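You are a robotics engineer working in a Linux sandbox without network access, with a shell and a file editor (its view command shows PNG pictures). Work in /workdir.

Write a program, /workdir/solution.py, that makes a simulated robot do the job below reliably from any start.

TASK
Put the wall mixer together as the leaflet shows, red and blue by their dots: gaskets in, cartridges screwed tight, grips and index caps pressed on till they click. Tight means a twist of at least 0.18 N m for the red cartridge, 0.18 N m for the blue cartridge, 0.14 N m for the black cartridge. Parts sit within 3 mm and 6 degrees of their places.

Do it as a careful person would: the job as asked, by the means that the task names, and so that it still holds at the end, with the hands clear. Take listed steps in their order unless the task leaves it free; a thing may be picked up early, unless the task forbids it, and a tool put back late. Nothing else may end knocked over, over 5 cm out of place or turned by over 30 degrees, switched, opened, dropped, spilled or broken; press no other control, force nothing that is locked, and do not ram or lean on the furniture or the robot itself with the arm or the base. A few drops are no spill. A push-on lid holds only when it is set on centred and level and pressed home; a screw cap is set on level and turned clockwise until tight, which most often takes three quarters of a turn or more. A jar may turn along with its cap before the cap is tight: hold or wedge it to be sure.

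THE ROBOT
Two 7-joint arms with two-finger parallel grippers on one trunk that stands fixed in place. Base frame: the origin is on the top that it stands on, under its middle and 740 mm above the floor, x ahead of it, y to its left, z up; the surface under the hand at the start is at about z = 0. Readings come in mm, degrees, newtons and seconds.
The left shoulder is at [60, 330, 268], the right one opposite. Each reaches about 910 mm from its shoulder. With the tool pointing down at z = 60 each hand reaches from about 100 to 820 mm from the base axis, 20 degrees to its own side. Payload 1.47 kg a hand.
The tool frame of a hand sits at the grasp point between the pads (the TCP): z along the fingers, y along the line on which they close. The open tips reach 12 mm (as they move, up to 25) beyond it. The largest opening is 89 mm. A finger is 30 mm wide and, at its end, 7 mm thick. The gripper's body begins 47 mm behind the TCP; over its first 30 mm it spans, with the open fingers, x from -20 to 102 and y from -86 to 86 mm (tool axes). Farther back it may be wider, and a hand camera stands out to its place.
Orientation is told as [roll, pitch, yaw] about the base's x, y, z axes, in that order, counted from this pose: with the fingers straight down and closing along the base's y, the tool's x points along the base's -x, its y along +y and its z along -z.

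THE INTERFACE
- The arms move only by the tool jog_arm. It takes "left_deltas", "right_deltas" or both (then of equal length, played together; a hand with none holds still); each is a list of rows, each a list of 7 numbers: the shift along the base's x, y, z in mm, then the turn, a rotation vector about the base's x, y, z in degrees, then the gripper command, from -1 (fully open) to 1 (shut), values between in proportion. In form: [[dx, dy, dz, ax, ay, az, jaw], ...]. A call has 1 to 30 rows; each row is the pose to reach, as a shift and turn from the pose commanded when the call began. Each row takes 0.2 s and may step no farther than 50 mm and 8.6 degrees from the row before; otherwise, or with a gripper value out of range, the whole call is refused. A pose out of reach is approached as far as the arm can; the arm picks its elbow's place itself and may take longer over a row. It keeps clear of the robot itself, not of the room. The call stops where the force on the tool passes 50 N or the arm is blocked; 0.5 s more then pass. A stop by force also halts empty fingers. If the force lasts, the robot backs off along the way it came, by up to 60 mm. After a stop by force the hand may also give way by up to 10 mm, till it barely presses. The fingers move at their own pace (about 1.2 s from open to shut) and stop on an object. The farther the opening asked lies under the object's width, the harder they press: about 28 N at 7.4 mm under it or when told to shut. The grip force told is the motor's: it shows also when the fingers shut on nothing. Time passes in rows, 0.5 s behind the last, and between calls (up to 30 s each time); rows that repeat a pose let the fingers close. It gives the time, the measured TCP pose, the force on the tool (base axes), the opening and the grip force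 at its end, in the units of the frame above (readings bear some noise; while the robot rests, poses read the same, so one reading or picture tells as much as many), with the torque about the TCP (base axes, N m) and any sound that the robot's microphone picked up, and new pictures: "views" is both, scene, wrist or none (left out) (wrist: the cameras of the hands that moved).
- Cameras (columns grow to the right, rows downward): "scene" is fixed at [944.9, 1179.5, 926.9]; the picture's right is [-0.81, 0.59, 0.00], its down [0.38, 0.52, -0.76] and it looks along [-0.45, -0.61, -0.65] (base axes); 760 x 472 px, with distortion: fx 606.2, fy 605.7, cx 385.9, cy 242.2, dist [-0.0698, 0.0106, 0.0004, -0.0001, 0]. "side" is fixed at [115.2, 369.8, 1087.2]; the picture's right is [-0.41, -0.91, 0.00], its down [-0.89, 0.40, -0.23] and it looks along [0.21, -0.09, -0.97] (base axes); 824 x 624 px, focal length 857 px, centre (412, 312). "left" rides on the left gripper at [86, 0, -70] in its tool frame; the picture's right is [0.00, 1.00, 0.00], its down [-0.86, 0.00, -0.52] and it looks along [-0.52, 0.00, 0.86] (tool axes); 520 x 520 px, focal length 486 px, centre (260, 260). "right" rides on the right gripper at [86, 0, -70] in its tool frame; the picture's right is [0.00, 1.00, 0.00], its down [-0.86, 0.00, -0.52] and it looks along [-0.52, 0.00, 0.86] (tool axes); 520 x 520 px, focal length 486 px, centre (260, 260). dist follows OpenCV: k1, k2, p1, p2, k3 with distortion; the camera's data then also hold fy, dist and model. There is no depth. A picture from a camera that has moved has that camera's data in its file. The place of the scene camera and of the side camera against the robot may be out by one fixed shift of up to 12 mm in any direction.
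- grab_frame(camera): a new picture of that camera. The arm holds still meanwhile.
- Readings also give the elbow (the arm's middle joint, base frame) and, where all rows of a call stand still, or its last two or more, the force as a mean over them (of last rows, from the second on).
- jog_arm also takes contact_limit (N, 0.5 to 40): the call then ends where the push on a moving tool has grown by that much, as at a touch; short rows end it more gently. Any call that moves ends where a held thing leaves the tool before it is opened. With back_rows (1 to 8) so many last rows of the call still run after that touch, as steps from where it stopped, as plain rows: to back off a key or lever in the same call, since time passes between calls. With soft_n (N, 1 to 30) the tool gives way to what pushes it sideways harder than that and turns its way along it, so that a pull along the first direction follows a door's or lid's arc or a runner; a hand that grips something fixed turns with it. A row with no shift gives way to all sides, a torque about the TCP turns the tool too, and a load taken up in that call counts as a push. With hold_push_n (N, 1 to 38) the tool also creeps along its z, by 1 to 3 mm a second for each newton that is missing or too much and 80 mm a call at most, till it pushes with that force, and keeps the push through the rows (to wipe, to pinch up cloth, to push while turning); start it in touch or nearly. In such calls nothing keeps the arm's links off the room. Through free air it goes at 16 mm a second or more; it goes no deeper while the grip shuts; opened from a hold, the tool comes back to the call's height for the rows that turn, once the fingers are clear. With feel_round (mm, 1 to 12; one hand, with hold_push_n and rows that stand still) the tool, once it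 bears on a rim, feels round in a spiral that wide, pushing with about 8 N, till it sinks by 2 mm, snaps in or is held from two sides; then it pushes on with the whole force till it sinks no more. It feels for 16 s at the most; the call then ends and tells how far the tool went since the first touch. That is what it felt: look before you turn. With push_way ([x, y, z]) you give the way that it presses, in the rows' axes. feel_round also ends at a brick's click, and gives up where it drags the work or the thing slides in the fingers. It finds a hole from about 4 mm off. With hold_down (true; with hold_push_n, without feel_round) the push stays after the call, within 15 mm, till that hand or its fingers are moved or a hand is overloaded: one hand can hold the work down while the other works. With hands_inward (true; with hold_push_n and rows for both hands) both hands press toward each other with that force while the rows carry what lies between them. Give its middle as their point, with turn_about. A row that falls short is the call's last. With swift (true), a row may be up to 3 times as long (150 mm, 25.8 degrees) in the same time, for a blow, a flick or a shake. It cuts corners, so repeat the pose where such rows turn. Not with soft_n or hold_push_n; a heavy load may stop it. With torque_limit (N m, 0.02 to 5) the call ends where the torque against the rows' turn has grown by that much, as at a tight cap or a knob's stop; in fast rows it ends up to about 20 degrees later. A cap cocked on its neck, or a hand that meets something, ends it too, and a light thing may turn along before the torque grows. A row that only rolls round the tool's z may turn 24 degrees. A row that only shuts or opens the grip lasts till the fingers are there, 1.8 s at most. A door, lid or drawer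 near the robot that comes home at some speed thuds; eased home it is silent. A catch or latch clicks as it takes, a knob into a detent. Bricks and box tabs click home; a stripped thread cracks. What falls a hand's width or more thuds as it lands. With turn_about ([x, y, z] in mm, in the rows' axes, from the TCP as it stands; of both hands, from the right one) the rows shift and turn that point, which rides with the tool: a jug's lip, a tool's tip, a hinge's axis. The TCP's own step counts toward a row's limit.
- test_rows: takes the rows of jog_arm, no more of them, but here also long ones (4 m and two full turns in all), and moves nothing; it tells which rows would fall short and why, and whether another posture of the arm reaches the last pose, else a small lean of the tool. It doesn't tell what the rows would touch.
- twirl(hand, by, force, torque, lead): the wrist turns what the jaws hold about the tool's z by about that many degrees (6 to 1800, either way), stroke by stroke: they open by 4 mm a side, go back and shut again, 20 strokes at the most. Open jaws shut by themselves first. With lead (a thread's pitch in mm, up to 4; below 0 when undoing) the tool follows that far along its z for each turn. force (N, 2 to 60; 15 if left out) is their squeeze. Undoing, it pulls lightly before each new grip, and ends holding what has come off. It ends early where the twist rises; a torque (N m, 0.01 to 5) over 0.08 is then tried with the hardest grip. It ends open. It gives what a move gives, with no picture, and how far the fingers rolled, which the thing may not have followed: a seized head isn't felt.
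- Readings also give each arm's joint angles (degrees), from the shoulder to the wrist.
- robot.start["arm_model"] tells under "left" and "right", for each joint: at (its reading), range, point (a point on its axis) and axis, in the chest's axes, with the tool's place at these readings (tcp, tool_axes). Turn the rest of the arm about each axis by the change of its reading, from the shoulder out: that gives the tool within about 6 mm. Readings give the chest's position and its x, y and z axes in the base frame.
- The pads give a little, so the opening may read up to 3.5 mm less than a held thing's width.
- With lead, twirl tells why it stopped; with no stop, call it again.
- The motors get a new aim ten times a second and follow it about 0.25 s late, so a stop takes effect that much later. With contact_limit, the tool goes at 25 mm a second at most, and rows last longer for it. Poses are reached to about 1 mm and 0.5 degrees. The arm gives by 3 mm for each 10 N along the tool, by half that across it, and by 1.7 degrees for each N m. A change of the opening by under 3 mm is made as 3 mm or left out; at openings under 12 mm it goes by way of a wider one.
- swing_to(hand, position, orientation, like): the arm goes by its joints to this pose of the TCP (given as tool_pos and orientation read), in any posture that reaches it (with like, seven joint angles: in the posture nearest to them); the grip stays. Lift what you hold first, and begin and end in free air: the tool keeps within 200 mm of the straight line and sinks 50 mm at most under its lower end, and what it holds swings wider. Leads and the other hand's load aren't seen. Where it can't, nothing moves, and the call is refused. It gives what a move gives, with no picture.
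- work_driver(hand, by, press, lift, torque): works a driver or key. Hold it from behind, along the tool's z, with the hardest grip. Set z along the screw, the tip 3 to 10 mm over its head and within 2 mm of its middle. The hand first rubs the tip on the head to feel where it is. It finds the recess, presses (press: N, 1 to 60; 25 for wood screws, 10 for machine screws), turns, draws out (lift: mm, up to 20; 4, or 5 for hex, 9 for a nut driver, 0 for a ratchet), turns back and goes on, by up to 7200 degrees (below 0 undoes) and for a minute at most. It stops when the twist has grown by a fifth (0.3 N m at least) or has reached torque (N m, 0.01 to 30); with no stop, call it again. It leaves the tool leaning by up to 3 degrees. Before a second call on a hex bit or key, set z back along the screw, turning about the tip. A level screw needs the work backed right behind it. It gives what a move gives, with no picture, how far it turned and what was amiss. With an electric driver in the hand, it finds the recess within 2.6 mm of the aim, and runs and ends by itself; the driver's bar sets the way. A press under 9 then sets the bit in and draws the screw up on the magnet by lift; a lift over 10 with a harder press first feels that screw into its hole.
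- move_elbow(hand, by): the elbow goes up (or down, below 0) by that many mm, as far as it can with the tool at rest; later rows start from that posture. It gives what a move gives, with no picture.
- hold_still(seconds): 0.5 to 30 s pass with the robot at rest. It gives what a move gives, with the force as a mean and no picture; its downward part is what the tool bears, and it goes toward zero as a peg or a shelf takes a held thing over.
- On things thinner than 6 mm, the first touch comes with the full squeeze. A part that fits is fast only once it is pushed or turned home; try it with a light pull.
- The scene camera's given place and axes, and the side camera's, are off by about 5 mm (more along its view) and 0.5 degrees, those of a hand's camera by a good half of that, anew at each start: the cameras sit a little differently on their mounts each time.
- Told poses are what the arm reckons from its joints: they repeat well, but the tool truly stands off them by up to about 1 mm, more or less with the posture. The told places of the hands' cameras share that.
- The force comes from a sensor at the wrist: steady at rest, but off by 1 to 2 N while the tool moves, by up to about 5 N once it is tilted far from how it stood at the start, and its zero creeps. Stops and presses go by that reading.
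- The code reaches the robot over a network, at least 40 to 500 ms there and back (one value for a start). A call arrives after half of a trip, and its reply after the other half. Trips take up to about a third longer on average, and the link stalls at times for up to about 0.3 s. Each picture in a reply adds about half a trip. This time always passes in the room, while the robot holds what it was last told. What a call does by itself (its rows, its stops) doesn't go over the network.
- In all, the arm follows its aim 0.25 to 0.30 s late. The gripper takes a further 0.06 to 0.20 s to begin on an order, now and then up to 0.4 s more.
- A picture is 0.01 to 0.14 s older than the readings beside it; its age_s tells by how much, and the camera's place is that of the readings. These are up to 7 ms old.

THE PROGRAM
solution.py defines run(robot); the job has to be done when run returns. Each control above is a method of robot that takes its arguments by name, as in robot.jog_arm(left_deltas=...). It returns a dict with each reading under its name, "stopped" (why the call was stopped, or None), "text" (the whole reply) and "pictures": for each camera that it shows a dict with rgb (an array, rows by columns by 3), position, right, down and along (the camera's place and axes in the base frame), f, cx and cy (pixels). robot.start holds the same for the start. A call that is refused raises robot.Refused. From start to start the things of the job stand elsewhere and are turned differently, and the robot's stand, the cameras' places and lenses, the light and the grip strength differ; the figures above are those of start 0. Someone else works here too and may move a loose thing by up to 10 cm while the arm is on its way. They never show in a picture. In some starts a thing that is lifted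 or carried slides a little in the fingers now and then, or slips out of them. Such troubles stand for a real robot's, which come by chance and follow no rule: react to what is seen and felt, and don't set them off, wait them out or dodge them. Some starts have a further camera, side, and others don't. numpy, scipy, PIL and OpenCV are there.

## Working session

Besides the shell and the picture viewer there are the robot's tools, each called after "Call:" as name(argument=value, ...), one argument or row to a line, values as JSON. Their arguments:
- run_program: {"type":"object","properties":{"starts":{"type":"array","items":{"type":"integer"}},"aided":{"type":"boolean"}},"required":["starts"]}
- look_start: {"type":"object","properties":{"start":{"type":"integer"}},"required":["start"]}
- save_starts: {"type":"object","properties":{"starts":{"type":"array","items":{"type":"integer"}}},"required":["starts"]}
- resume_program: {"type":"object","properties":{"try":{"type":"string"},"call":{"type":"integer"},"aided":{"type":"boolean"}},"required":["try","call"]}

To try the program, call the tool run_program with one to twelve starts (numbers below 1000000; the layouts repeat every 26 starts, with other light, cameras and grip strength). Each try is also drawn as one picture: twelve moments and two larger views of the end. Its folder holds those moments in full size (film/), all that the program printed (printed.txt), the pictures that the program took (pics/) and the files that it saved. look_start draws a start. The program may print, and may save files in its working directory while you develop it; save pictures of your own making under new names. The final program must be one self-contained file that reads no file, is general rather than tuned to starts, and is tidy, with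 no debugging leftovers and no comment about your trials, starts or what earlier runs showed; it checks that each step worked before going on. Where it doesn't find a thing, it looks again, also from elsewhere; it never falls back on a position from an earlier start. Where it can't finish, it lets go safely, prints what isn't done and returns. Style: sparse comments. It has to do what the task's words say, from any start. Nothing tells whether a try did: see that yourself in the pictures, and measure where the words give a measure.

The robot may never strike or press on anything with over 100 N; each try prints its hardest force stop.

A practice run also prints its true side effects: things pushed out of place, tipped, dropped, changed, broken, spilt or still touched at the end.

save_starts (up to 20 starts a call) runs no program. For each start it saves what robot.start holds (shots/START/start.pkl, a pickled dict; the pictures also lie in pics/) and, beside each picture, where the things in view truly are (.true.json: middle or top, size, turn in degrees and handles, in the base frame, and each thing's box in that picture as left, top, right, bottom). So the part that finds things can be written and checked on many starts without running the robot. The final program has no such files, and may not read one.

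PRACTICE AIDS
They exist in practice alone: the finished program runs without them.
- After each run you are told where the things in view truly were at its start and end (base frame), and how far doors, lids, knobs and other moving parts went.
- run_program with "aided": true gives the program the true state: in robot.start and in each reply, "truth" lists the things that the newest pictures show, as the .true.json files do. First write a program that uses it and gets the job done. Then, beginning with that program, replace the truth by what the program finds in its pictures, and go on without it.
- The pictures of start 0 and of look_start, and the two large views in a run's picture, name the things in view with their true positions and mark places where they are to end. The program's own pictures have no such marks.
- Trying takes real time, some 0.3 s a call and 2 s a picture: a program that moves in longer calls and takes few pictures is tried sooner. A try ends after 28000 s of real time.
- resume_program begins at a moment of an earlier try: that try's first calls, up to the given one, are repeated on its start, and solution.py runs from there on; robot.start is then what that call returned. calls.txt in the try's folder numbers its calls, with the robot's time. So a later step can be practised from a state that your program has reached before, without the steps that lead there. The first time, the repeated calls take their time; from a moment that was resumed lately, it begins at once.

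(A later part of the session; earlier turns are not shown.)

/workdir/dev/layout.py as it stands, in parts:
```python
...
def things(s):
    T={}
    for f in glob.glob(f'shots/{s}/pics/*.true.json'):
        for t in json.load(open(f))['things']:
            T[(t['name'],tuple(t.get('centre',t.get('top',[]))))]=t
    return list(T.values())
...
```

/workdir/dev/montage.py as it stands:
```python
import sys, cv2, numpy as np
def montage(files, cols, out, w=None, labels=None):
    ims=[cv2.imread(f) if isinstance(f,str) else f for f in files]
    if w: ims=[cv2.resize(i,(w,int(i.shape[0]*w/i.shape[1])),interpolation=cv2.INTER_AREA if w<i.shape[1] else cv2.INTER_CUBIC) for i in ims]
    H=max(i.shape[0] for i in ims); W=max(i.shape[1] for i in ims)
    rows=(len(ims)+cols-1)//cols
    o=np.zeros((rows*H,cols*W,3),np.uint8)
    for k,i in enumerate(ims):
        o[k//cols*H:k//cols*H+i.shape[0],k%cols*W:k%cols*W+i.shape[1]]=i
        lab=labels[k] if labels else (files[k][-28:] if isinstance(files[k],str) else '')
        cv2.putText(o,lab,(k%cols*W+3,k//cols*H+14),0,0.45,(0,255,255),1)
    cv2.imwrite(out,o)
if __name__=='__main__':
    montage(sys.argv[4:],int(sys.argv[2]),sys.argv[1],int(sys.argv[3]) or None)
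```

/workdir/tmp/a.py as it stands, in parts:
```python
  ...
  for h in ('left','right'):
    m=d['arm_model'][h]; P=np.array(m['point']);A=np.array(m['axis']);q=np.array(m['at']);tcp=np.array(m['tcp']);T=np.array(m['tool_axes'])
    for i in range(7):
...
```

View /workdir/tmp/m.png

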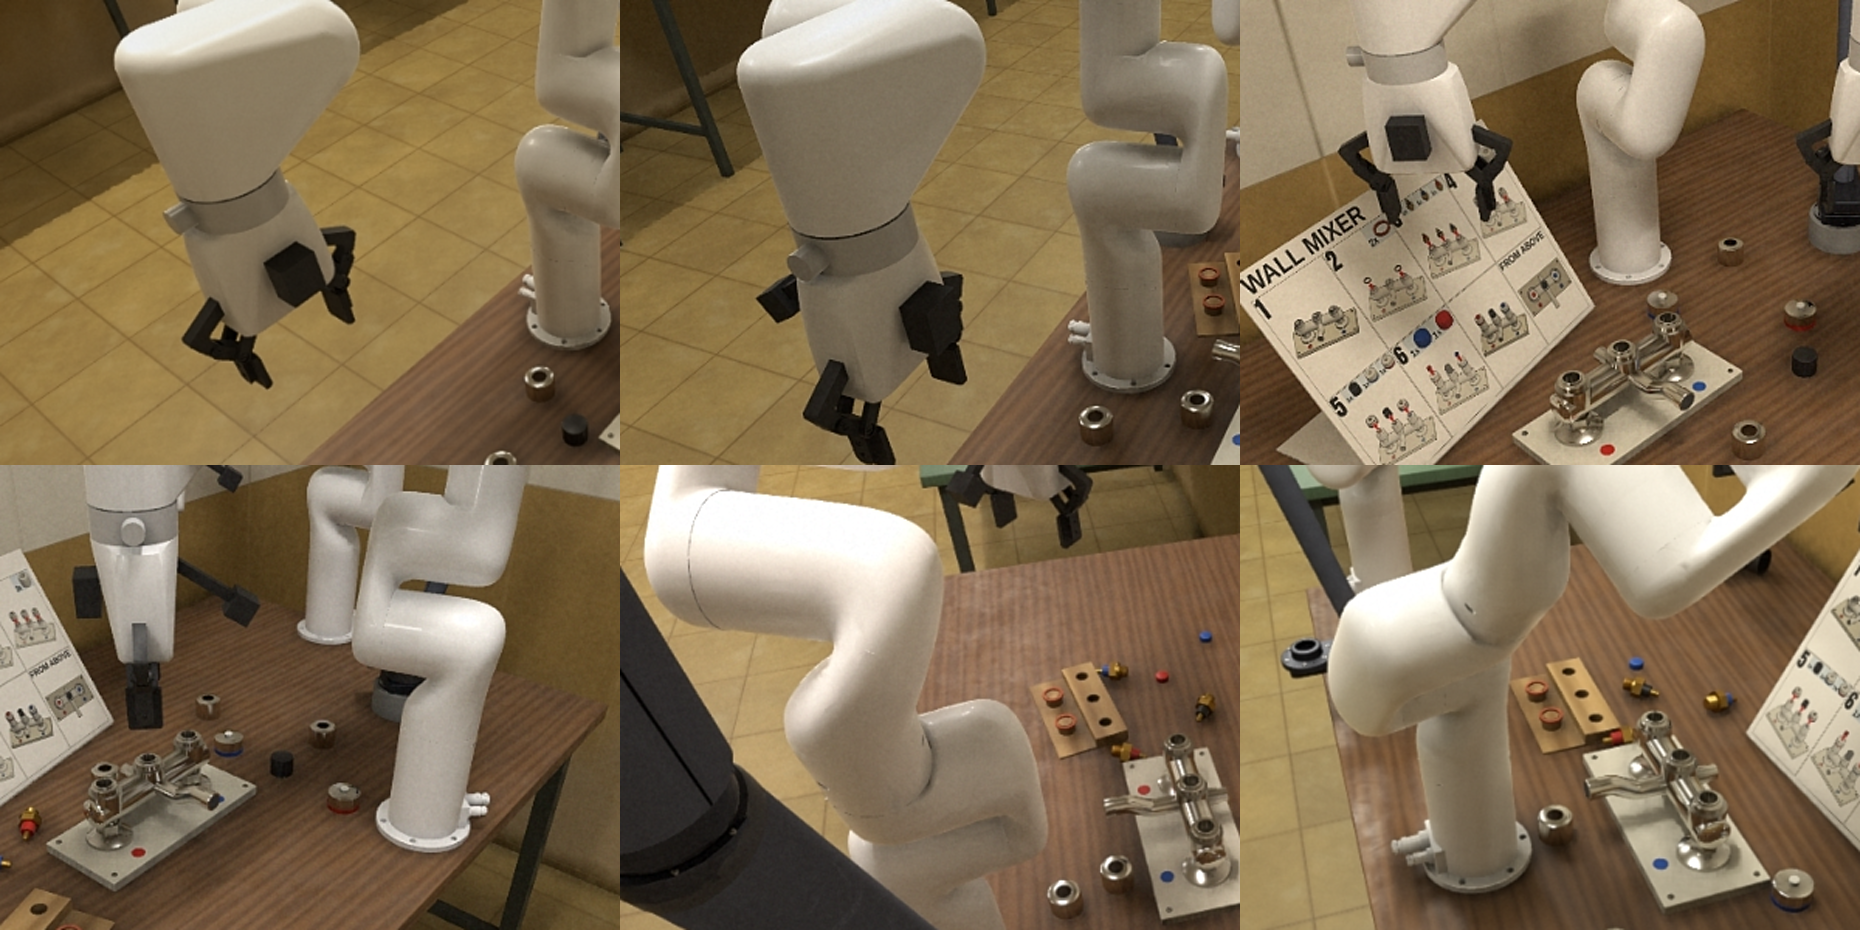

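```bash
cd /workdir && cat > src/a_head.py <<'E'
"""Assembles the wall mixer: gaskets, cartridges, sleeves, grips and index caps."""
import itertools

import cv2
import numpy as np
from scipy.ndimage import maximum_filter
from scipy.optimize import least_squares
from scipy.spatial.transform import Rotation

X, Y, Z = np.eye(3)
DOWN = np.diag([-1.0, 1.0, -1.0])
HANDS = ("left", "right")
OPEN = 89.0


class Failed(Exception):
    """A step did not work out."""


# Geometry

def norm(v):
    return np.linalg.norm(v, axis=-1)


def unit(v):
    return v / np.maximum(norm(v), 1e-9)[..., None]


def turn(axis, degrees):
    return Rotation.from_rotvec(np.multiply.outer(degrees, axis), degrees=True).as_matrix()


def rotvec(R):
    return Rotation.from_matrix(R).as_rotvec(degrees=True)


def heading(v):
    return np.degrees(np.arctan2(v[..., 1], v[..., 0]))


def wrap(degrees, period=360.0):
    return (degrees + period / 2) % period - period / 2


def at_height(p, z):
    return np.array([p[0], p[1], z], float)


def pointing(yaw, tilt=0.0):
    """Tool axes with the camera looking towards yaw; a positive tilt lifts the camera."""
    return turn(Z, yaw) @ turn(Y, tilt) @ DOWN


def grid(*axes):
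    return np.stack(np.meshgrid(*axes, indexing="ij"), -1).reshape(-1, len(axes)).astype(float)


def tip(width):
    """How far the fingertips reach beyond the TCP at this opening."""
    return np.sqrt(55.0 ** 2 - (width / 2 - 9.0) ** 2) - 30.04

E
cat > src/b_arm.py <<'E'

# Arms and free space

def beads(a, b, radius, n):
    return np.c_[np.linspace(a, b, n), np.broadcast_to(radius, n)]


# Balls (x, y, z, radius) round each link of the upright arm, measured from its shoulder.
LINK_BALLS = [
    np.vstack([beads([0, 0, -225], [0, 0, -60], 49, 5)]),
    np.vstack([beads([0, 0, 0], [0, 40, 0], 51, 2)]),
    np.vstack([beads([0, 72, 0], [0, 72, 120], 49, 4), beads([0, 0, 135], [0, 0, 190], 48, 2), [[0, 36, 130, 47]]]),
    np.vstack([beads([10, 0, 235], [52, 0, 293], 47, 3), [[52, 40, 293, 47]]]),
    np.vstack([beads([52, 70, 293], [-20, 62, 385], 44, 4), beads([-25, 0, 405], [-25, 0, 460], 44, 2)]),
    np.vstack([beads([-25, 0, 500], [-25, 20, 525], 42, 2), beads([-25, 60, 545], [-25, 60, 635], 38, 3)]),
    np.vstack([beads([-25, 0, 635], [-105, 0, 615], 44, 3), beads([-101, 0, 660], [-101, 0, 700], 41, 2),
               [[-62, 0, 670, 40]]]),
]
BODY_BALLS = np.vstack([
    beads([0, 0, -160], [0, 0, -130], 39, 2), beads([0, -26, -100], [0, 26, -100], 31, 3),
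    beads([0, -32, -66], [0, 32, -66], 23, 3), beads([-38, 0, -120], [-38, 0, -98], 19, 2),
    beads([40, 0, -112], [70, 0, -90], 12, 3), [[90, 0, -77, 21], [0, 48, -162, 13], [0, -48, -162, 13]]])


def hand_balls(width):
    """Balls round the gripper, in the tool frame."""
    y, z = width / 2, tip(width)
    finger = np.vstack([
        beads([-5, y + 3.5, z - 3.6], [5, y + 3.5, z - 3.6], 3.6, 2),
        beads([-8, y + 4.5, z - 14], [8, y + 4.5, z - 14], 5.5, 2),
        beads([-9, y + 7, z - 28], [9, y + 7, z - 28], 7.5, 2),
        [[0, y + 17, z - 46, 14], [0, y + 28, z - 64, 13], [0, 0.6 * y + 46, -55, 14]]])
    return np.vstack([BODY_BALLS, finger, finger * [1, -1, 1, 1]])


class Arm:
    """Kinematics of one arm, worked out for many postures at a time."""

    def __init__(self, model, chest, chest_axes):
        self.points = np.array(model["point"]) @ chest_axes + chest
        self.axes = unit(np.array(model["axis"]) @ chest_axes)
        self.low, self.high = np.array(model["range"]).T
        self.shoulder = self.points[0].copy()
        self.tcp = np.array(model["tcp"]) @ chest_axes + chest
        self.tool_axes = (np.array(model["tool_axes"]) @ chest_axes).T
        for i, angle in enumerate(model["at"]):
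            R, p = turn(self.axes[i], -angle), self.points[i]
            self.points[i + 1:] = (self.points[i + 1:] - p) @ R.T + p
            self.axes[i + 1:] = self.axes[i + 1:] @ R.T
            self.tcp, self.tool_axes = R @ (self.tcp - p) + p, R @ self.tool_axes
        self.sense = np.sign(self.axes[0, 2])

    def links(self, Q):
        R, t = np.tile(np.eye(3), (len(Q), 1, 1)), np.zeros((len(Q), 3))
        frames = [(R, t)]
        for q, axis, point in zip(np.radians(Q).T[..., None, None], self.axes, self.points):
            K = np.cross(np.eye(3), axis)
            turned = R @ (np.eye(3) + np.sin(q) * K + (1 - np.cos(q)) * (K @ K))
            R, t = turned, t + (R - turned) @ point
            frames.append((R, t))
        return frames

    def tool(self, frames):
        R, t = frames[-1]
        return R @ self.tcp + t, R @ self.tool_axes

    def solve(self, P, R, Q, rounds=25):
        """Postures near Q that put the tool at P, R, and which of them get there."""
        Q = np.array(Q, float)
        for _ in range(rounds):
            frames = self.links(Q)
            p, r = self.tool(frames)
            miss = np.c_[(P - p) / 300, np.radians(rotvec(R @ r.transpose(0, 2, 1)))]
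            if norm(miss).max() < 1e-3:
                break
            axes = np.stack([f[0] @ a for f, a in zip(frames, self.axes)], 1)
            points = np.stack([f[0] @ c + f[1] for f, c in zip(frames, self.points)], 1)
            J = np.concatenate([np.cross(axes, p[:, None] - points) / 300, axes], 2)
            step = np.degrees(J @ np.linalg.solve(J.transpose(0, 2, 1) @ J + 2e-3 * np.eye(6), miss[..., None]))[..., 0]
            step /= np.maximum(1, np.abs(step).max(1, keepdims=True) / 20)
            Q = np.clip(Q + step, self.low + 6, self.high - 6)
        return Q, norm(miss) < 4e-3

    def balls(self, Q, hand):
        """Centres, radii and link numbers of the balls round the arm; the hand counts as link 7."""
        frames = self.links(Q)
        p, r = self.tool(frames)
        centres = [(b[:, :3] + self.shoulder) @ R.transpose(0, 2, 1) + t[:, None] for b, (R, t) in zip(LINK_BALLS, frames)]
        centres.append(hand[:, :3] @ r.transpose(0, 2, 1) + p[:, None])
        groups = LINK_BALLS + [hand]
        return (np.concatenate(centres, 1), np.concatenate([b[:, 3] for b in groups]),
                np.repeat(np.arange(8), [len(b) for b in groups]))

E
cat > dev/e9.py <<'E'
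import pickle,time
def run(robot):
    s=robot.start
    arms={h:Arm(s['arm_model'][h],np.array(s['chest position']),np.array(s['chest axes'])) for h in HANDS}
    n=[0]
    def sw(h,q):
        a=arms[h];p,R=a.tool(a.links(np.array([q],float)))
        o=Rotation.from_matrix(R[0]@DOWN).as_euler('xyz',degrees=True)
        try: r=robot.swing_to(hand=h,position=p[0].tolist(),orientation=o.tolist(),like=[float(v) for v in q])
        except robot.Refused as e: print('REFUSED',h,np.round(q),p[0].round(),e); return
        print(h,r['time_s'],np.round(q).tolist(),r[h+'_joint angles'],(np.array(r[h+'_tool_pos'])-p[0]).round(1),r['stopped'],r[h+'_ft_force'],[l for l in r['text'].split('\n') if not l.startswith(('left_','right_','chest','time_s'))])
        for c in('scene','side'):
            pic=robot.grab_frame(camera=c)['pictures'][c]
            pickle.dump({'pic':pic,'state':{k:v for k,v in r.items() if k!='pictures'}},open(f'x_{n[0]:02d}_{c}.pkl','wb'))
        n[0]+=1
    def ik(h,p,yaw,tilt,seed):
        a=arms[h];Q,ok=a.solve(np.array([p],float),pointing(yaw,tilt)[None],np.array([seed],float)*[a.sense,1,a.sense,1,a.sense,1,a.sense],60); print('  ik',p,ok); return Q[0]
    sw('left',ik('left',[400,0,430],0,0,[-45,0,0,90,0,90,130]))
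    sw('right',ik('right',[400,-490,430],0,0,[-25,0,0,90,0,90,-130 if s['right_joint angles'][6]<0 else 130]))
    sw('left',ik('left',[400,330,430],180,0,[0,0,0,90,0,90,0]))
    sw('right',ik('right',[300,0,400],230,0,[50,0,0,90,0,90,0]))
    sw('right',ik('right',[300,0,100],230,0,[50,0,0,90,0,90,0]))
    sw('right',ik('right',[300,0,100],140,0,[50,0,0,90,0,90,0]))
    sw('right',ik('right',[300,0,100],140,0,[20,40,40,90,30,60,0]))
    sw('right',ik('right',[300,0,400],230,0,[50,0,0,90,0,90,0]))
    sw('right',ik('right',[200,-130,250],230,0,[50,-20,0,130,90,20,90]))
    sw('right',ik('right',[150,-210,100],230,0,[50,20,0,150,160,-20,90]))
    sw('right',ik('right',[300,0,400],230,0,[50,0,0,90,0,90,0]))
    sw('right',ik('right',[60,-650,450],90,0,[-90,0,0,90,0,90,0]))
    sw('left',ik('left',[300,-100,150],120,0,[-60,0,0,90,0,90,0]))
    sw('left',ik('left',[300,-100,150],120,30,[-60,0,0,90,0,90,0]))
E
cat src/a_head.py src/b_arm.py dev/e9.py > solution.py; ./py - <<'E'
import pickle
d=pickle.load(open('shots/2/start.pkl','rb'));print(d['left_joint angles'],d['right_joint angles'])
E
```

```text
[41.1, 2.0, 6.7, 102.6, -0.3, 75.4, -132.2] [-60.1, -21.2, 29.8, 121.3, 10.7, 77.5, 145.7]
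```

Call:
run_program(
  starts=[2],
  aided=true,
)

```text
start 2: the program ran to its end; ended at 44 s after 42 calls; force stops 1, the hardest at 64 N; side effects: none; picture: runs/016_start2/film.png
truly, at the start (base frame, mm): fibre gasket middle [660.0, -278.0, 20.0], turned 148.0 degrees; chrome sleeve middle [470.0, -167.0, 16.0], turned -6.0 degrees; fibre gasket middle [601.0, -241.0, 20.0], turned 148.0 degrees; chrome sleeve middle [405.0, 16.0, 16.0], turned -140.0 degrees; chrome sleeve middle [58.0, -176.0, 16.0], turned 146.0 degrees; red cartridge middle [544.0, -383.0, 15.0], turned -42.0 degrees; red banded grip middle [218.0, -82.0, 15.0], turned 124.0 degrees; red index cap middle [710.0, -479.0, 5.0], turned -38.0 degrees; blue cartridge middle [642.0, -523.0, 13.0], turned 177.0 degrees; blue banded grip middle [189.0, -277.0, 15.0], turned -25.0 degrees; blue index cap middle [667.0, -621.0, 5.0], turned 109.0 degrees; black cartridge middle [591.0, -428.0, 13.0], turned -10.0 degrees; black diverter grip middle [325.0, -86.0, 14.0], turned 172.0 degrees; wall mixer leaflet middle [317.0, -561.0, 133.0], turned 151.0 degrees; cartridge block middle [617.0, -281.0, 11.0], turned 148.0 degrees
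truly, at the end (base frame, mm): fibre gasket middle [660.0, -278.0, 20.0], turned 148.0 degrees; chrome sleeve middle [470.0, -167.0, 16.0], turned -6.0 degrees; fibre gasket middle [601.0, -241.0, 20.0], turned 148.0 degrees; chrome sleeve middle [405.0, 16.0, 16.0], turned -140.0 degrees; chrome sleeve middle [58.0, -176.0, 16.0], turned 146.0 degrees; red cartridge middle [544.0, -383.0, 15.0], turned -42.0 degrees; red banded grip middle [218.0, -82.0, 15.0], turned 124.0 degrees; red index cap middle [710.0, -479.0, 5.0], turned -38.0 degrees; blue cartridge middle [642.0, -523.0, 13.0], turned 177.0 degrees; blue banded grip middle [189.0, -277.0, 15.0], turned -25.0 degrees; blue index cap middle [667.0, -621.0, 5.0], turned 109.0 degrees; black cartridge middle [591.0, -428.0, 13.0], turned -10.0 degrees; black diverter grip middle [325.0, -86.0, 14.0], turned 172.0 degrees; cartridge block middle [617.0, -281.0, 11.0], turned 148.0 degrees; wall mixer leaflet middle [317.0, -561.0, 133.0], turned 151.0 degrees
96.0, 155.0] [-26.0, -16.5, 0.8, 100.4, -0.1, 96.0, 155.0] [0.1 0.1 0.2] None [0.2, 0.2, 0.2] []
  ik [400, 330, 430] [ True]
left 7.3 [0.0, -23.0, 0.0, 106.0, 0.0, 97.0, -0.0] [0.1, -23.1, 0.0, 106.1, -0.1, 97.0, 0.0] [ 0.   0.2 -0.1] None [-0.2, 0.0, -0.1] []
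  ik [300, 0, 400] [ True]
right 11.6 [52.0, -12.0, 2.0, 101.0, 0.0, 91.0, 4.0] [48.0, -12.1, 5.3, 101.5, 0.9, 90.6, 3.1] [-0.5  0.5 -0.8] None [-0.1, 0.1, 0.3] []
  ik [300, 0, 100] [ True]
right 13.9 [52.0, 0.0, 2.0, 140.0, -0.0, 40.0, 4.0] [46.3, 0.2, 7.8, 140.1, -0.3, 39.8, 4.4] [-0.3 -0.2 -0.1] None [0.1, 0.5, 0.4] []
  ik [300, 0, 100] [ True]
right 17.0 [48.0, 0.0, 6.0, 140.0, -0.0, 40.0, 94.0] [45.2, 0.3, 8.9, 139.9, -0.1, 40.0, 94.2] [-0.3  0.1  0. ] None [0.3, 0.2, 0.5] []
  ik [300, 0, 100] [ True]
right 18.8 [22.0, 0.0, 32.0, 140.0, -0.0, 40.0, 94.0] [45.2, 0.3, 8.9, 139.9, -0.1, 40.0, 94.1] [-0.3  0.1  0. ] None [0.2, -0.1, 0.3] []
  ik [300, 0, 400] [ True]
right 21.9 [52.0, -12.0, 2.0, 101.0, 0.0, 91.0, 4.0] [51.0, -12.0, 2.5, 101.3, 0.4, 90.7, 3.7] [ 0.6 -0.1  0.6] None [-0.2, 0.2, 0.3] []
  ik [200, -130, 250] [ True]
right 24.4 [57.0, -48.0, -2.0, 152.0, -1.0, 76.0, 7.0] [55.6, -48.3, -0.4, 152.0, -0.4, 76.2, 5.6] [-0.3 -0.2 -0.2] None [0.0, -0.2, 0.9] []
  ik [150, -210, 100] [False]
right 29.1 [45.0, -19.0, 6.0, 159.0, 169.0, -41.0, 169.0] [42.1, -19.1, 8.3, 158.6, 170.3, -40.9, 166.9] [0.4 0.4 0.4] None [0.0, 0.2, 0.5] []
  ik [300, 0, 400] [ True]
right 33.8 [52.0, -12.0, 2.0, 101.0, 0.0, 91.0, 4.0] [48.1, -12.1, 4.9, 101.4, 1.1, 90.6, 2.8] [ 0.8 -0.1  0.5] None [0.0, 0.2, 0.2] []
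  ik [60, -650, 450] [ True]
right 37.8 [-90.0, -25.0, -0.0, 104.0, -0.0, 101.0, -0.0] [-85.8, -26.5, 5.4, 105.7, -2.8, 100.3, -0.7] [43.8  6.3 -1.8] stopped (right hand): the force on the tool passed its limit at 64 N (the readings are from after the stop); the commanded pose is now the measured one [1.0, 0.4, 0.6] ['stops so far: 1, the hardest at 64 N', 'stopped (right hand): the force on the tool passed its limit at 64 N (the readings are from after the stop); the commanded pose is now the measured one']
  ik [300, -100, 150] [ True]
left 41.2 [60.0, 9.0, 0.0, 119.0, -0.0, 52.0, 1.0] [60.3, 9.4, 0.5, 119.0, 0.0, 51.6, 0.8] [ 0.3  0.1 -0.1] None [-0.2, 0.1, 0.3] ['stops so far: 1, the hardest at 64 N']
  ik [300, -100, 150] [ True]
left 43.6 [59.0, -2.0, 1.0, 147.0, -3.0, 5.0, 3.0] [59.6, -1.8, 0.9, 146.9, -3.1, 4.8, 3.5] [0.2 0.4 0.6] None [-0.3, 0.0, 0.0] ['stops so far: 1, the hardest at 64 N']
```

```bash
cd /workdir && cat > tmp/a.py <<'E'
import pickle,glob,sys
from montage import montage
exec(open('src/a_head.py').read()+open('src/b_arm.py').read())
s=pickle.load(open('shots/2/start.pkl','rb'))
arms={h:Arm(s['arm_model'][h],np.array(s['chest position']),np.array(s['chest axes'])) for h in HANDS}
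def draw(p,st,k=2):
    im=cv2.resize(p['rgb'][...,::-1],None,fx=k,fy=k,interpolation=cv2.INTER_CUBIC)
    R=np.array([p['right'],p['down'],p['along']]).T
    for h in HANDS:
        c,r,l=arms[h].balls(np.array([st[h+'_joint angles']]),hand_balls(st[h+'_grip_width']))
        q=(c[0]-p['position'])@R; n=q[:,:2]/q[:,2:]; r2=(n**2).sum(1,keepdims=True); d=p.get('dist',[0,0]); uv=n*(1+d[0]*r2+d[1]*r2**2)*p['f']+[p['cx'],p['cy']]
        for a,b,z,li in zip(uv,r,q[:,2],l):
            if z>100 and abs(a).max()<2000: cv2.circle(im,tuple((a*k).astype(int).tolist()),int(b*p['f']/z*k),[(0,0,255),(0,255,0),(255,0,0),(255,0,255)][li%4],1)
    return im
if __name__=='__main__':
  ims=[]
  for n in (0,4,8,10):
    for c in('scene','side'):
        d=pickle.load(open(f'runs/016_start2/x_{n:02d}_{c}.pkl','rb')); ims.append(draw(d['pic'],d['state'],1))
  montage(ims[0::2]+ims[1::2][1::2],2,'tmp/m.png')
E
./py tmp/a.py
```

```text
(no output)
```

View /workdir/tmp/m.png

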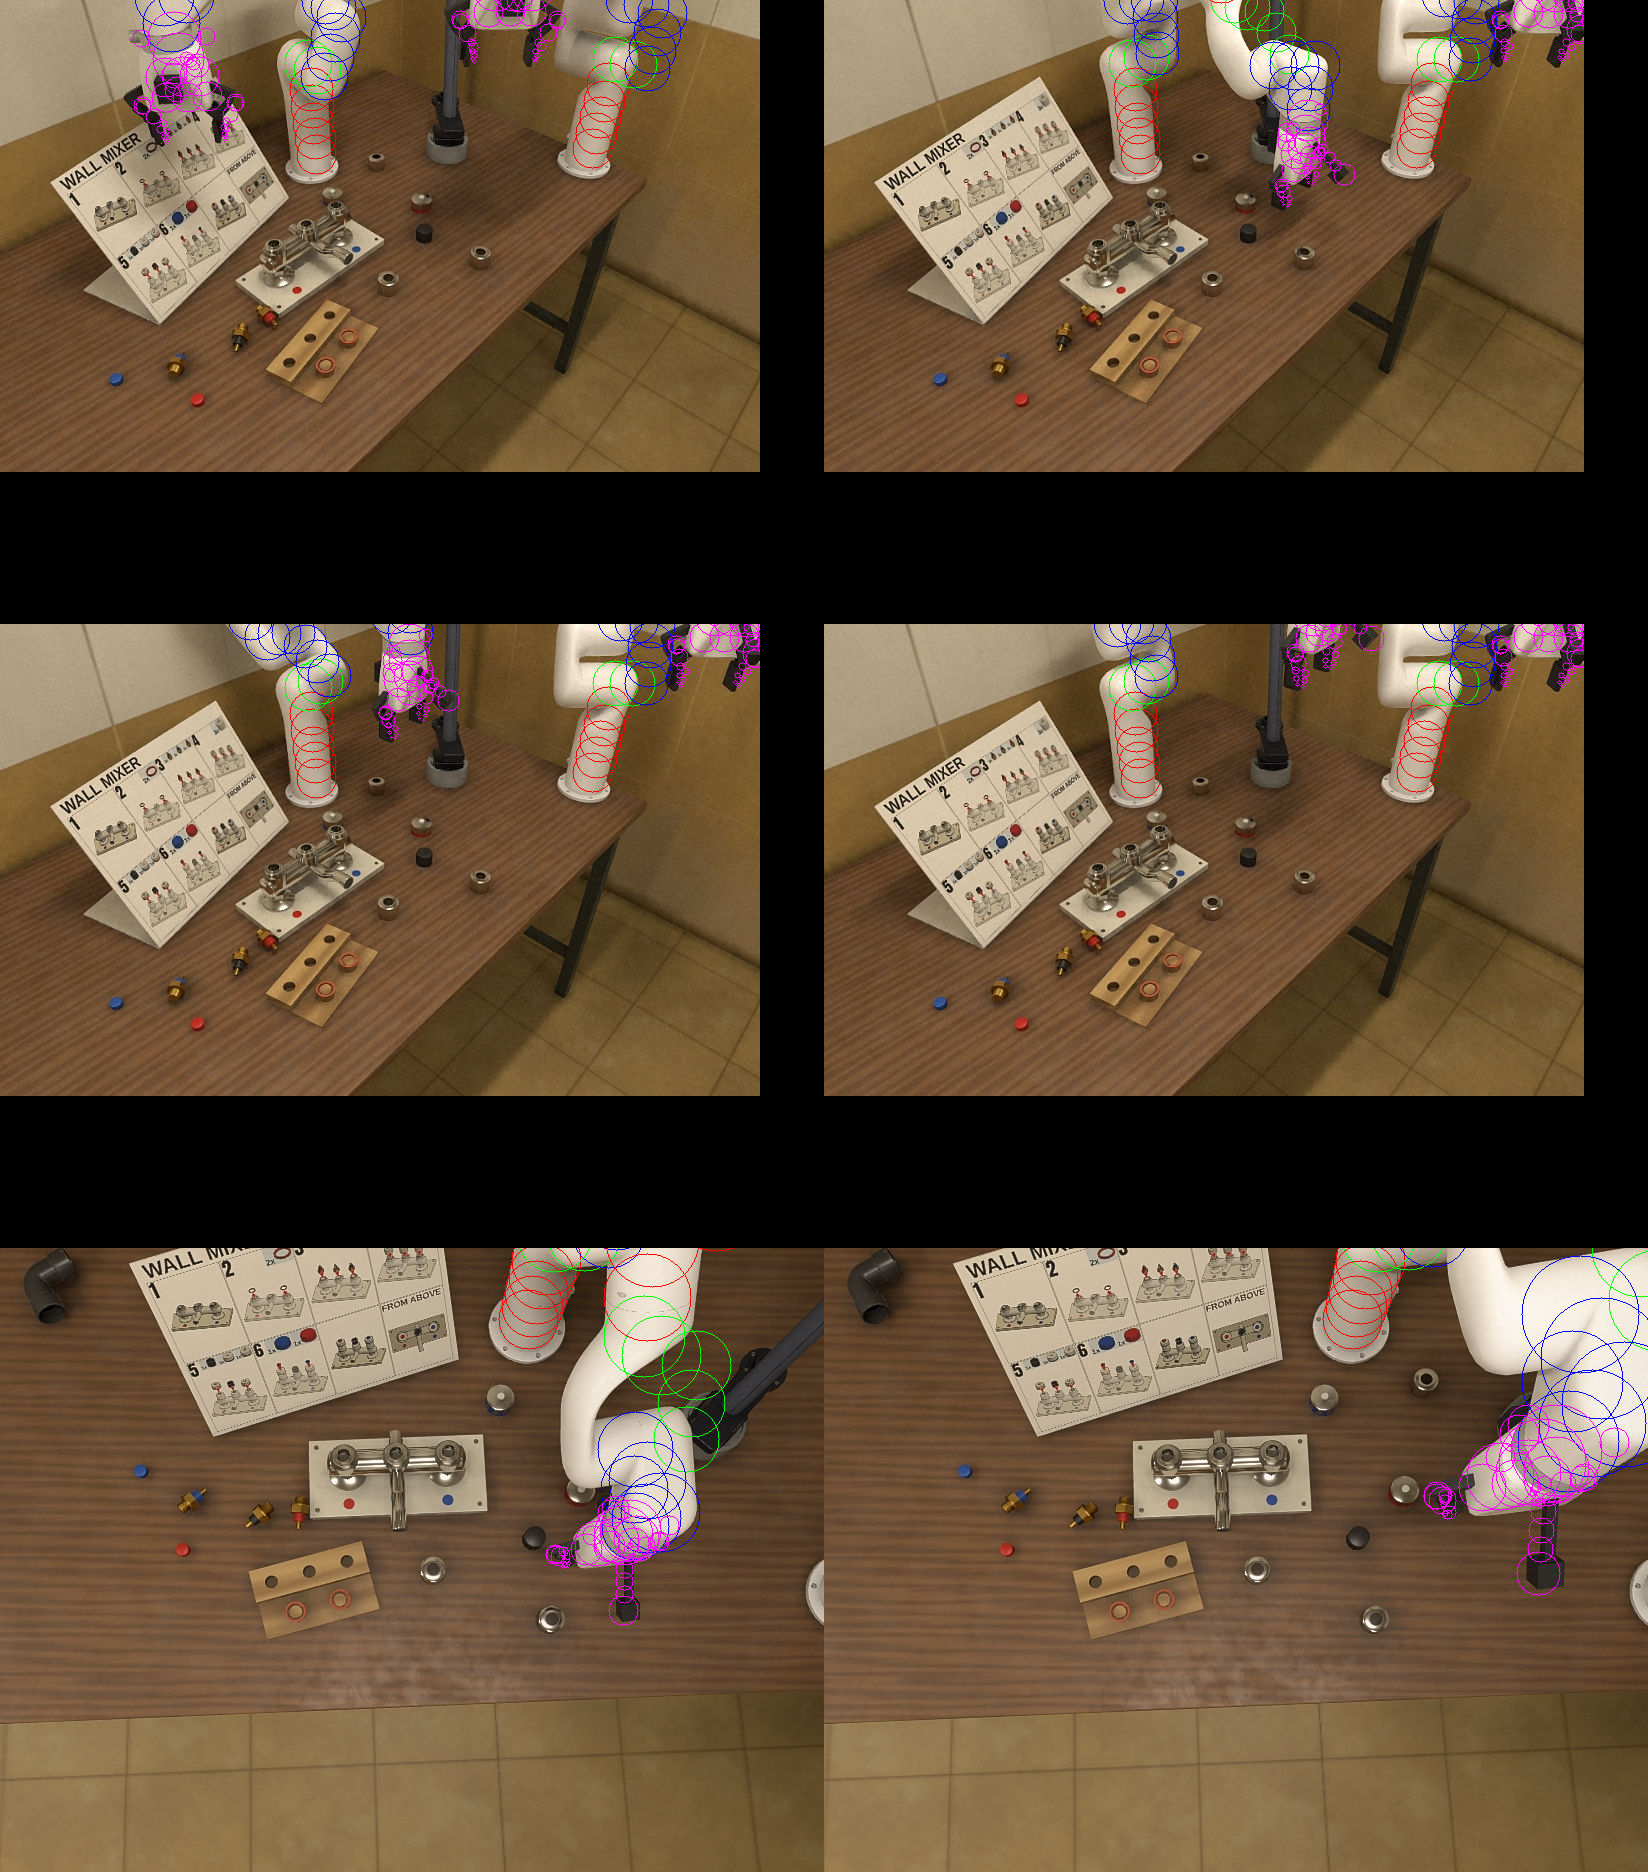

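```bash
cd /workdir && cat > tmp/b.py <<'E'
import pickle,glob,sys,cv2,numpy as np
from montage import montage
ims=[]
for s in range(16):
    d=pickle.load(open(f'shots/{s}/start.pkl','rb'))
    res=6;xs=np.arange(1700,-900,-res);ys=np.arange(1450,-1450,-res)
    Xg,Yg=np.meshgrid(xs,ys,indexing='ij');P=np.stack([Xg,Yg,0*Xg],-1).astype(float)
    out=np.zeros(P.shape,np.uint8)
    for c in('left','right','scene'):
        p=d['pictures'][c];R=np.array([p['right'],p['down'],p['along']]).T
        q=(P-p['position'])@R; n=q[...,:2]/np.maximum(q[...,2:],1); r2=np.minimum((n**2).sum(-1,keepdims=True),2); dd=p.get('dist',[0,0]); uv=(n*(1+dd[0]*r2+dd[1]*r2**2)*p['f']+[p['cx'],p['cy']]).astype(np.float32)
        im=cv2.remap(p['rgb'][...,::-1],uv[...,0],uv[...,1],1); m=im.sum(2)>0; out[m]=im[m]
    px=lambda x,y:(int((1450-y)/res),int((1700-x)/res))
    for y in(330,-330): cv2.circle(out,px(60,y),10,(0,255,0),1)
    for h in('left','right'): cv2.drawMarker(out,px(*d[h+'_tool_pos'][:2]),(0,255,0),0,8)
    cv2.drawMarker(out,px(*d['pictures']['scene']['position'][:2]),(0,0,255),0,8)
    ims.append(out); print(s,d['pictures']['scene'].get('model'),d['pictures']['scene'].get('dist'),d['pictures']['side'].get('dist'))
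montage(ims,4,'tmp/m.png',labels=[str(i) for i in range(16)])
E
./py tmp/b.py
```

```text
0 radial [-0.0698  0.0106  0.0004 -0.0001  0.    ] None
1 radial [-0.0698  0.0106  0.0004 -0.0001  0.    ] None
2 radial [-0.0698  0.0106  0.0004 -0.0001  0.    ] None
3 radial [-0.0698  0.0106  0.0004 -0.0001  0.    ] None
4 radial [-0.0698  0.0106  0.0004 -0.0001  0.    ] None
5 radial [-0.0698  0.0106  0.0004 -0.0001  0.    ] None
6 radial [-0.0698  0.0106  0.0004 -0.0001  0.    ] None
7 radial [-0.0698  0.0106  0.0004 -0.0001  0.    ] None
8 radial [-0.0698  0.0106  0.0004 -0.0001  0.    ] None
9 radial [-0.0698  0.0106  0.0004 -0.0001  0.    ] None
10 radial [-0.0698  0.0106  0.0004 -0.0001  0.    ] None
11 radial [-0.0698  0.0106  0.0004 -0.0001  0.    ] None
12 radial [-0.0698  0.0106  0.0004 -0.0001  0.    ] None
13 radial [-0.0698  0.0106  0.0004 -0.0001  0.    ] None
14 radial [-0.0698  0.0106  0.0004 -0.0001  0.    ] None
15 radial [-0.0698  0.0106  0.0004 -0.0001  0.    ] None
```

View /workdir/tmp/m.png

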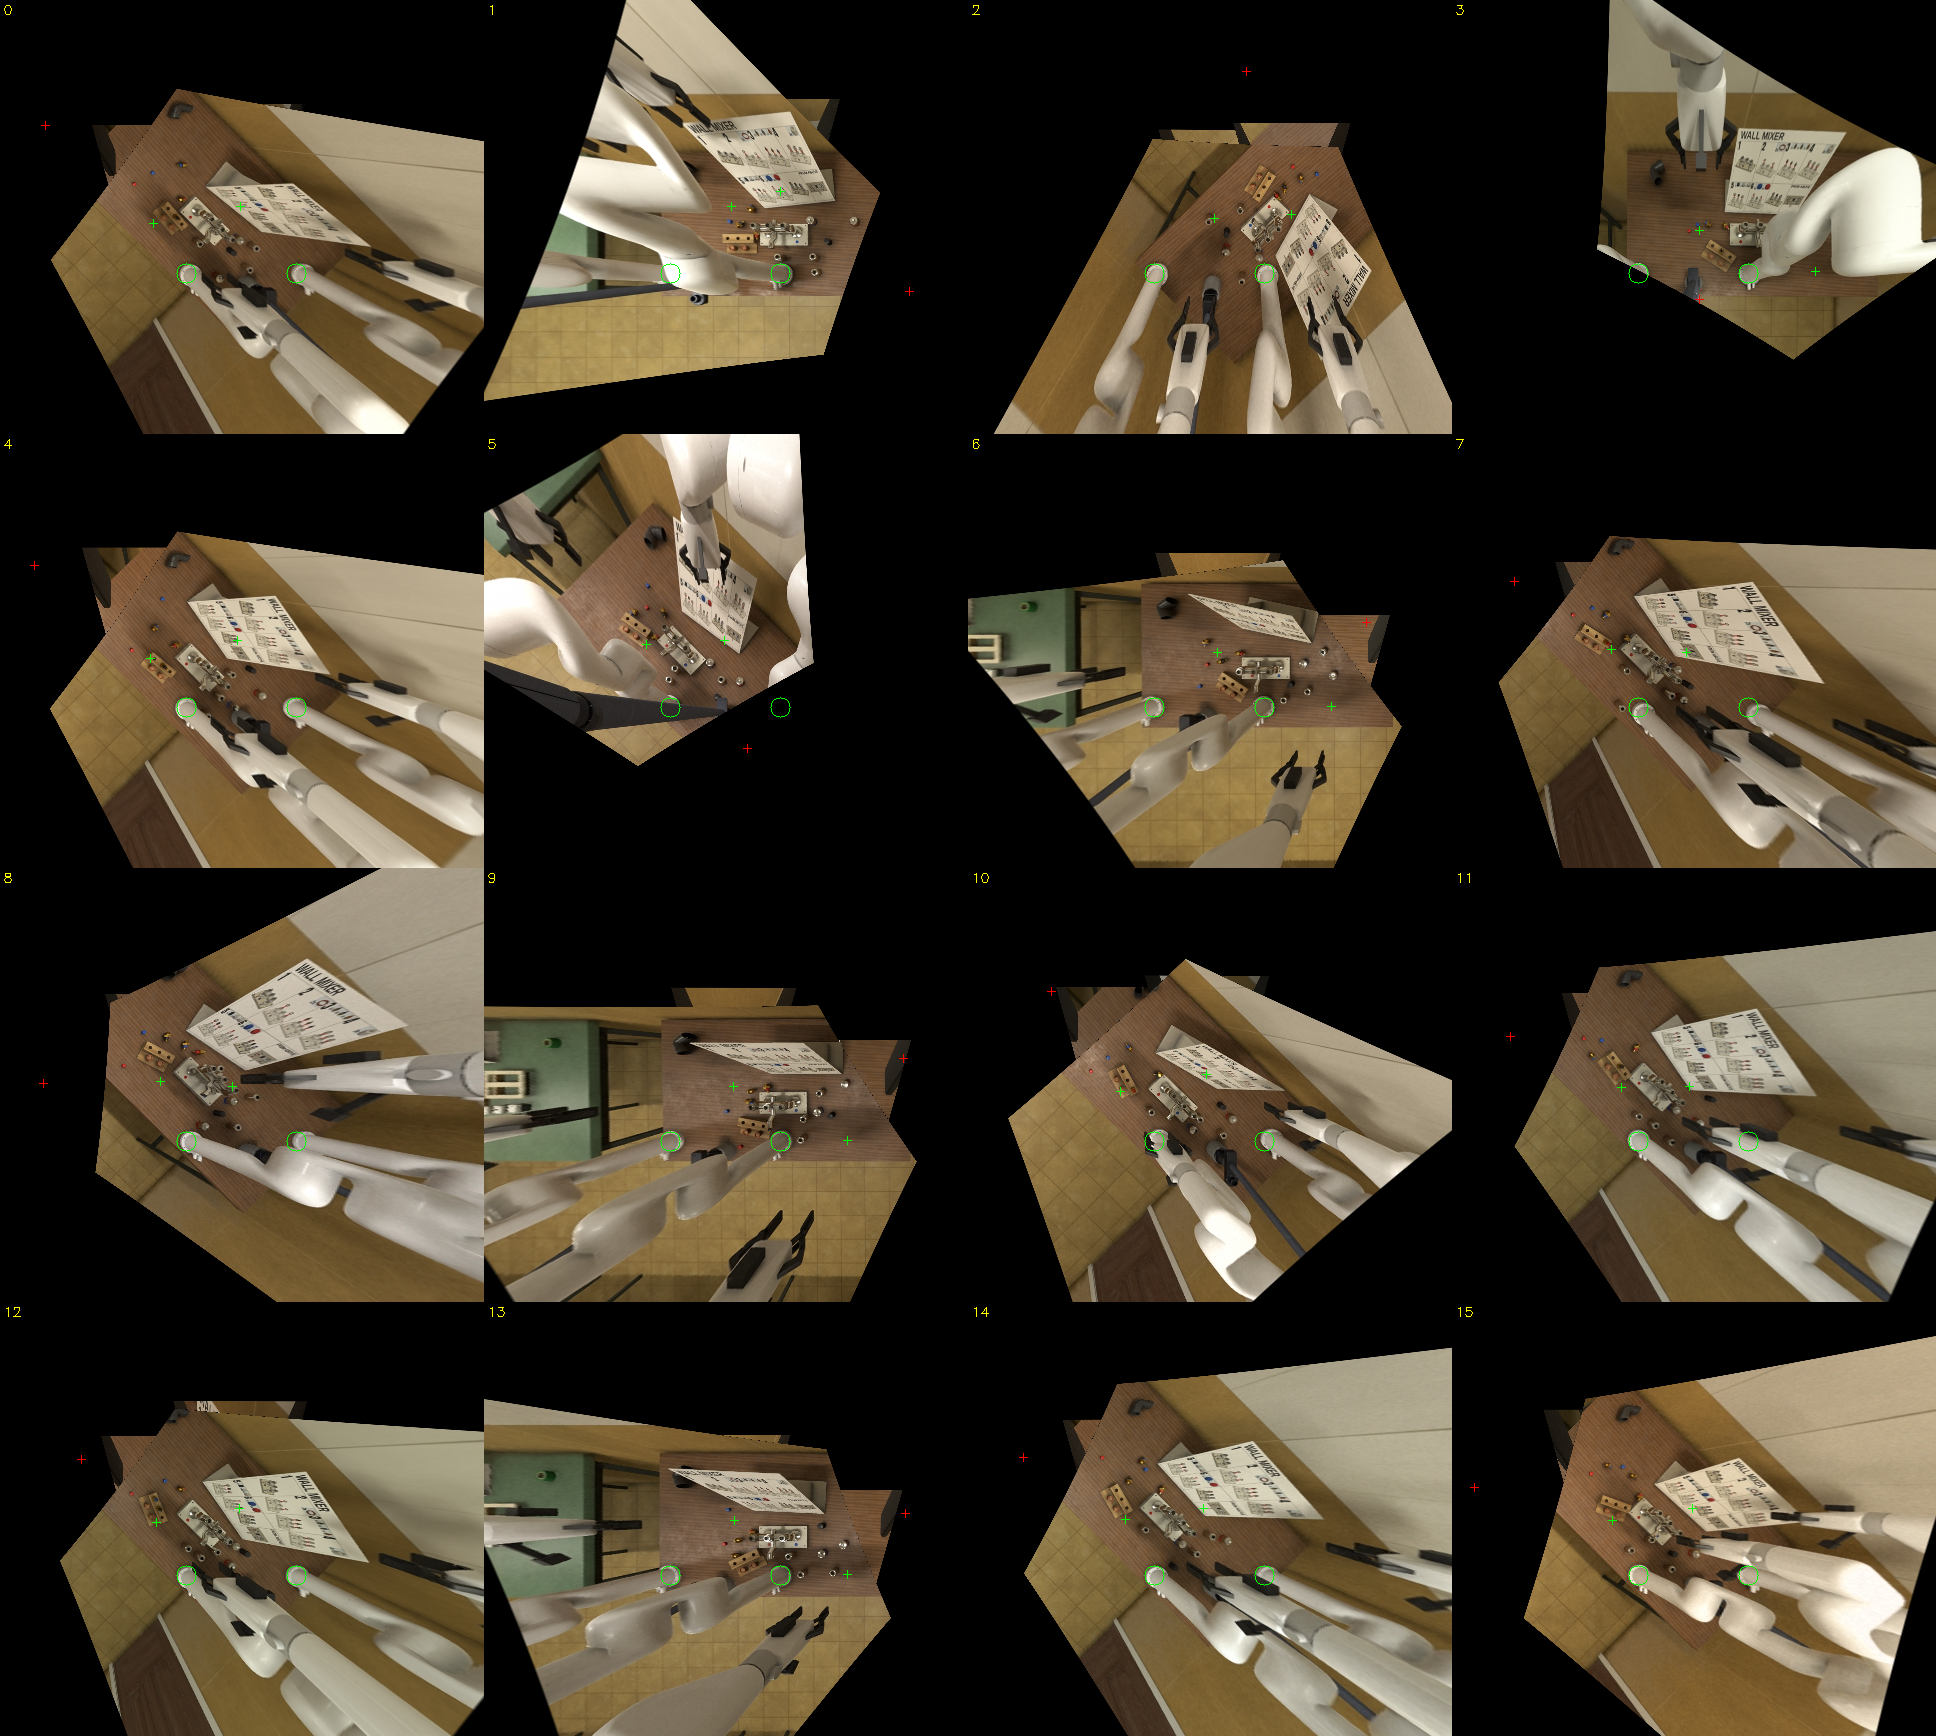

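```bash
cd /workdir && cat > tmp/b.py <<'E'
import pickle,glob,sys,cv2,numpy as np
from montage import montage
from layout import things
exec(open('src/a_head.py').read())
def proj(p,P):
    R=np.array([p['right'],p['down'],p['along']]).T
    q=(np.array(P)-p['position'])@R; n=q[...,:2]/np.maximum(q[...,2:],1); r2=np.minimum((n**2).sum(-1,keepdims=True),2); dd=p.get('dist',[0,0]); return n*(1+dd[0]*r2+dd[1]*r2**2)*p['f']+[p['cx'],p['cy']]
ims=[]
for s,c in((10,'scene'),(13,'scene'),(2,'side'),(1,'scene'),(3,'scene'),(5,'scene')):
    d=pickle.load(open(f'shots/{s}/start.pkl','rb'));p=d['pictures'][c];im=p['rgb'][...,::-1].copy()
    L=lambda P,col:cv2.polylines(im,[np.int32(proj(p,P))],True,col,1)
    for t in things(s):
        if 'leaflet' in t['name']:
            print(t);R=turn(Z,t['yaw']);c0=at_height(t['centre'],0)
            L(np.array([[-210,-96,0],[210,-96,0],[210,96,0],[-210,96,0]])@R.T+c0,(0,255,0))
            L(np.array([[-210,-96,0],[210,-96,0],[210,96,265],[-210,96,265]])@R.T+c0,(0,0,255))
    L([[-100,0,0],[-100,0,100],[-100,0,600]],(0,255,255))
    for z in(0,110):L([[-160,-50,z],[50,-50,z],[50,50,z],[-160,50,z]],(255,255,0))
    ims.append(im)
montage(ims,2,'tmp/m.png')
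for s in range(16):
    d=pickle.load(open(f'shots/{s}/start.pkl','rb'));o=[]
    T=[t for t in things(s) if 'leaf' not in t['name'] and 'block' not in t['name'] and 'gask' not in t['name']]
    P=np.array([at_height(t['centre'],0)+r*turn(Z,a)@X for t in T for a in range(0,360,20) for r in(45,60)])
    for c,p in d['pictures'].items():
        uv=proj(p,P).astype(int);h,w=p['rgb'].shape[:2];k=(uv>=0).all(1)&(uv[:,0]<w)&(uv[:,1]<h)
        if k.sum()>40:
            v=np.log(p['rgb'][uv[k,1],uv[k,0]]+4.);o.append(f"{c} {np.median(v[:,0]-v[:,1]):.2f} {np.median(v[:,1]-v[:,2]):.2f} {np.exp(np.median(v[:,1])):.0f}")
    print(s,o)
E
./py tmp/b.py
```

```text
{'name': 'wall mixer leaflet', 'centre': [553.0, 121.0, 133.0], 'size': [420.0, 193.0, 265.0], 'yaw': -121.0, 'tilt': 0, 'foot_top_z': [0.0, 265.0], 'box': [0, 262, 90, 375]}
{'name': 'wall mixer leaflet', 'centre': [533.0, -383.0, 133.0], 'size': [420.0, 193.0, 265.0], 'yaw': -93.0, 'tilt': 0, 'foot_top_z': [0.0, 265.0], 'box': [0, 179, 132, 397]}
{'name': 'wall mixer leaflet', 'centre': [317.0, -561.0, 133.0], 'size': [420.0, 193.0, 265.0], 'yaw': 151.0, 'tilt': 0, 'foot_top_z': [0.0, 265.0]}
{'name': 'wall mixer leaflet', 'centre': [570.0, -426.0, 133.0], 'size': [420.0, 193.0, 265.0], 'yaw': -84.0, 'tilt': 0, 'foot_top_z': [0.0, 265.0], 'box': [0, 88, 78, 300]}
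{'name': 'wall mixer leaflet', 'centre': [570.0, 30.0, 133.0], 'size': [420.0, 193.0, 265.0], 'yaw': -126.0, 'tilt': 0, 'foot_top_z': [0.0, 265.0], 'box': [0, 238, 46, 340]}
0 ['scene 0.31 0.42 75', 'left 0.33 0.43 74', 'side 0.32 0.36 68']
1 ['scene 0.27 0.33 89', 'left 0.26 0.27 100', 'side 0.24 0.27 89']
2 ['scene 0.34 0.42 79', 'right 0.25 0.27 95', 'left 0.26 0.26 88', 'side 0.30 0.35 80']
3 ['scene 0.15 0.26 100', 'right 0.27 0.36 73', 'left 0.27 0.34 81', 'side 0.24 0.28 70']
4 ['scene 0.32 0.41 78', 'left 0.35 0.44 84', 'side 0.31 0.33 100']
5 ['scene 0.28 0.28 82', 'left 0.35 0.41 70', 'side 0.35 0.33 78']
6 ['scene 0.26 0.30 85', 'right 0.28 0.36 92', 'left 0.33 0.38 90', 'side 0.26 0.35 84']
7 ['scene 0.31 0.39 76', 'left 0.26 0.35 75', 'side 0.25 0.30 84']
8 ['scene 0.29 0.34 76', 'right 0.27 0.30 66', 'left 0.30 0.34 72', 'side 0.29 0.35 67']
9 ['scene 0.24 0.26 80', 'right 0.28 0.35 78', 'left 0.29 0.34 80', 'side 0.31 0.35 77']
10 ['scene 0.28 0.35 80', 'left 0.27 0.33 73', 'side 0.22 0.28 72']
11 ['scene 0.27 0.35 74', 'left 0.29 0.34 78', 'side 0.28 0.31 70']
12 ['scene 0.25 0.39 74', 'left 0.31 0.39 78', 'side 0.26 0.32 71']
13 ['scene 0.24 0.27 84', 'right 0.29 0.36 78', 'left 0.28 0.32 93', 'side 0.28 0.35 93']
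14 ['scene 0.27 0.37 82', 'left 0.33 0.41 80', 'side 0.27 0.36 88']
15 ['scene 0.33 0.43 83', 'left 0.29 0.38 77', 'side 0.27 0.32 82']
```

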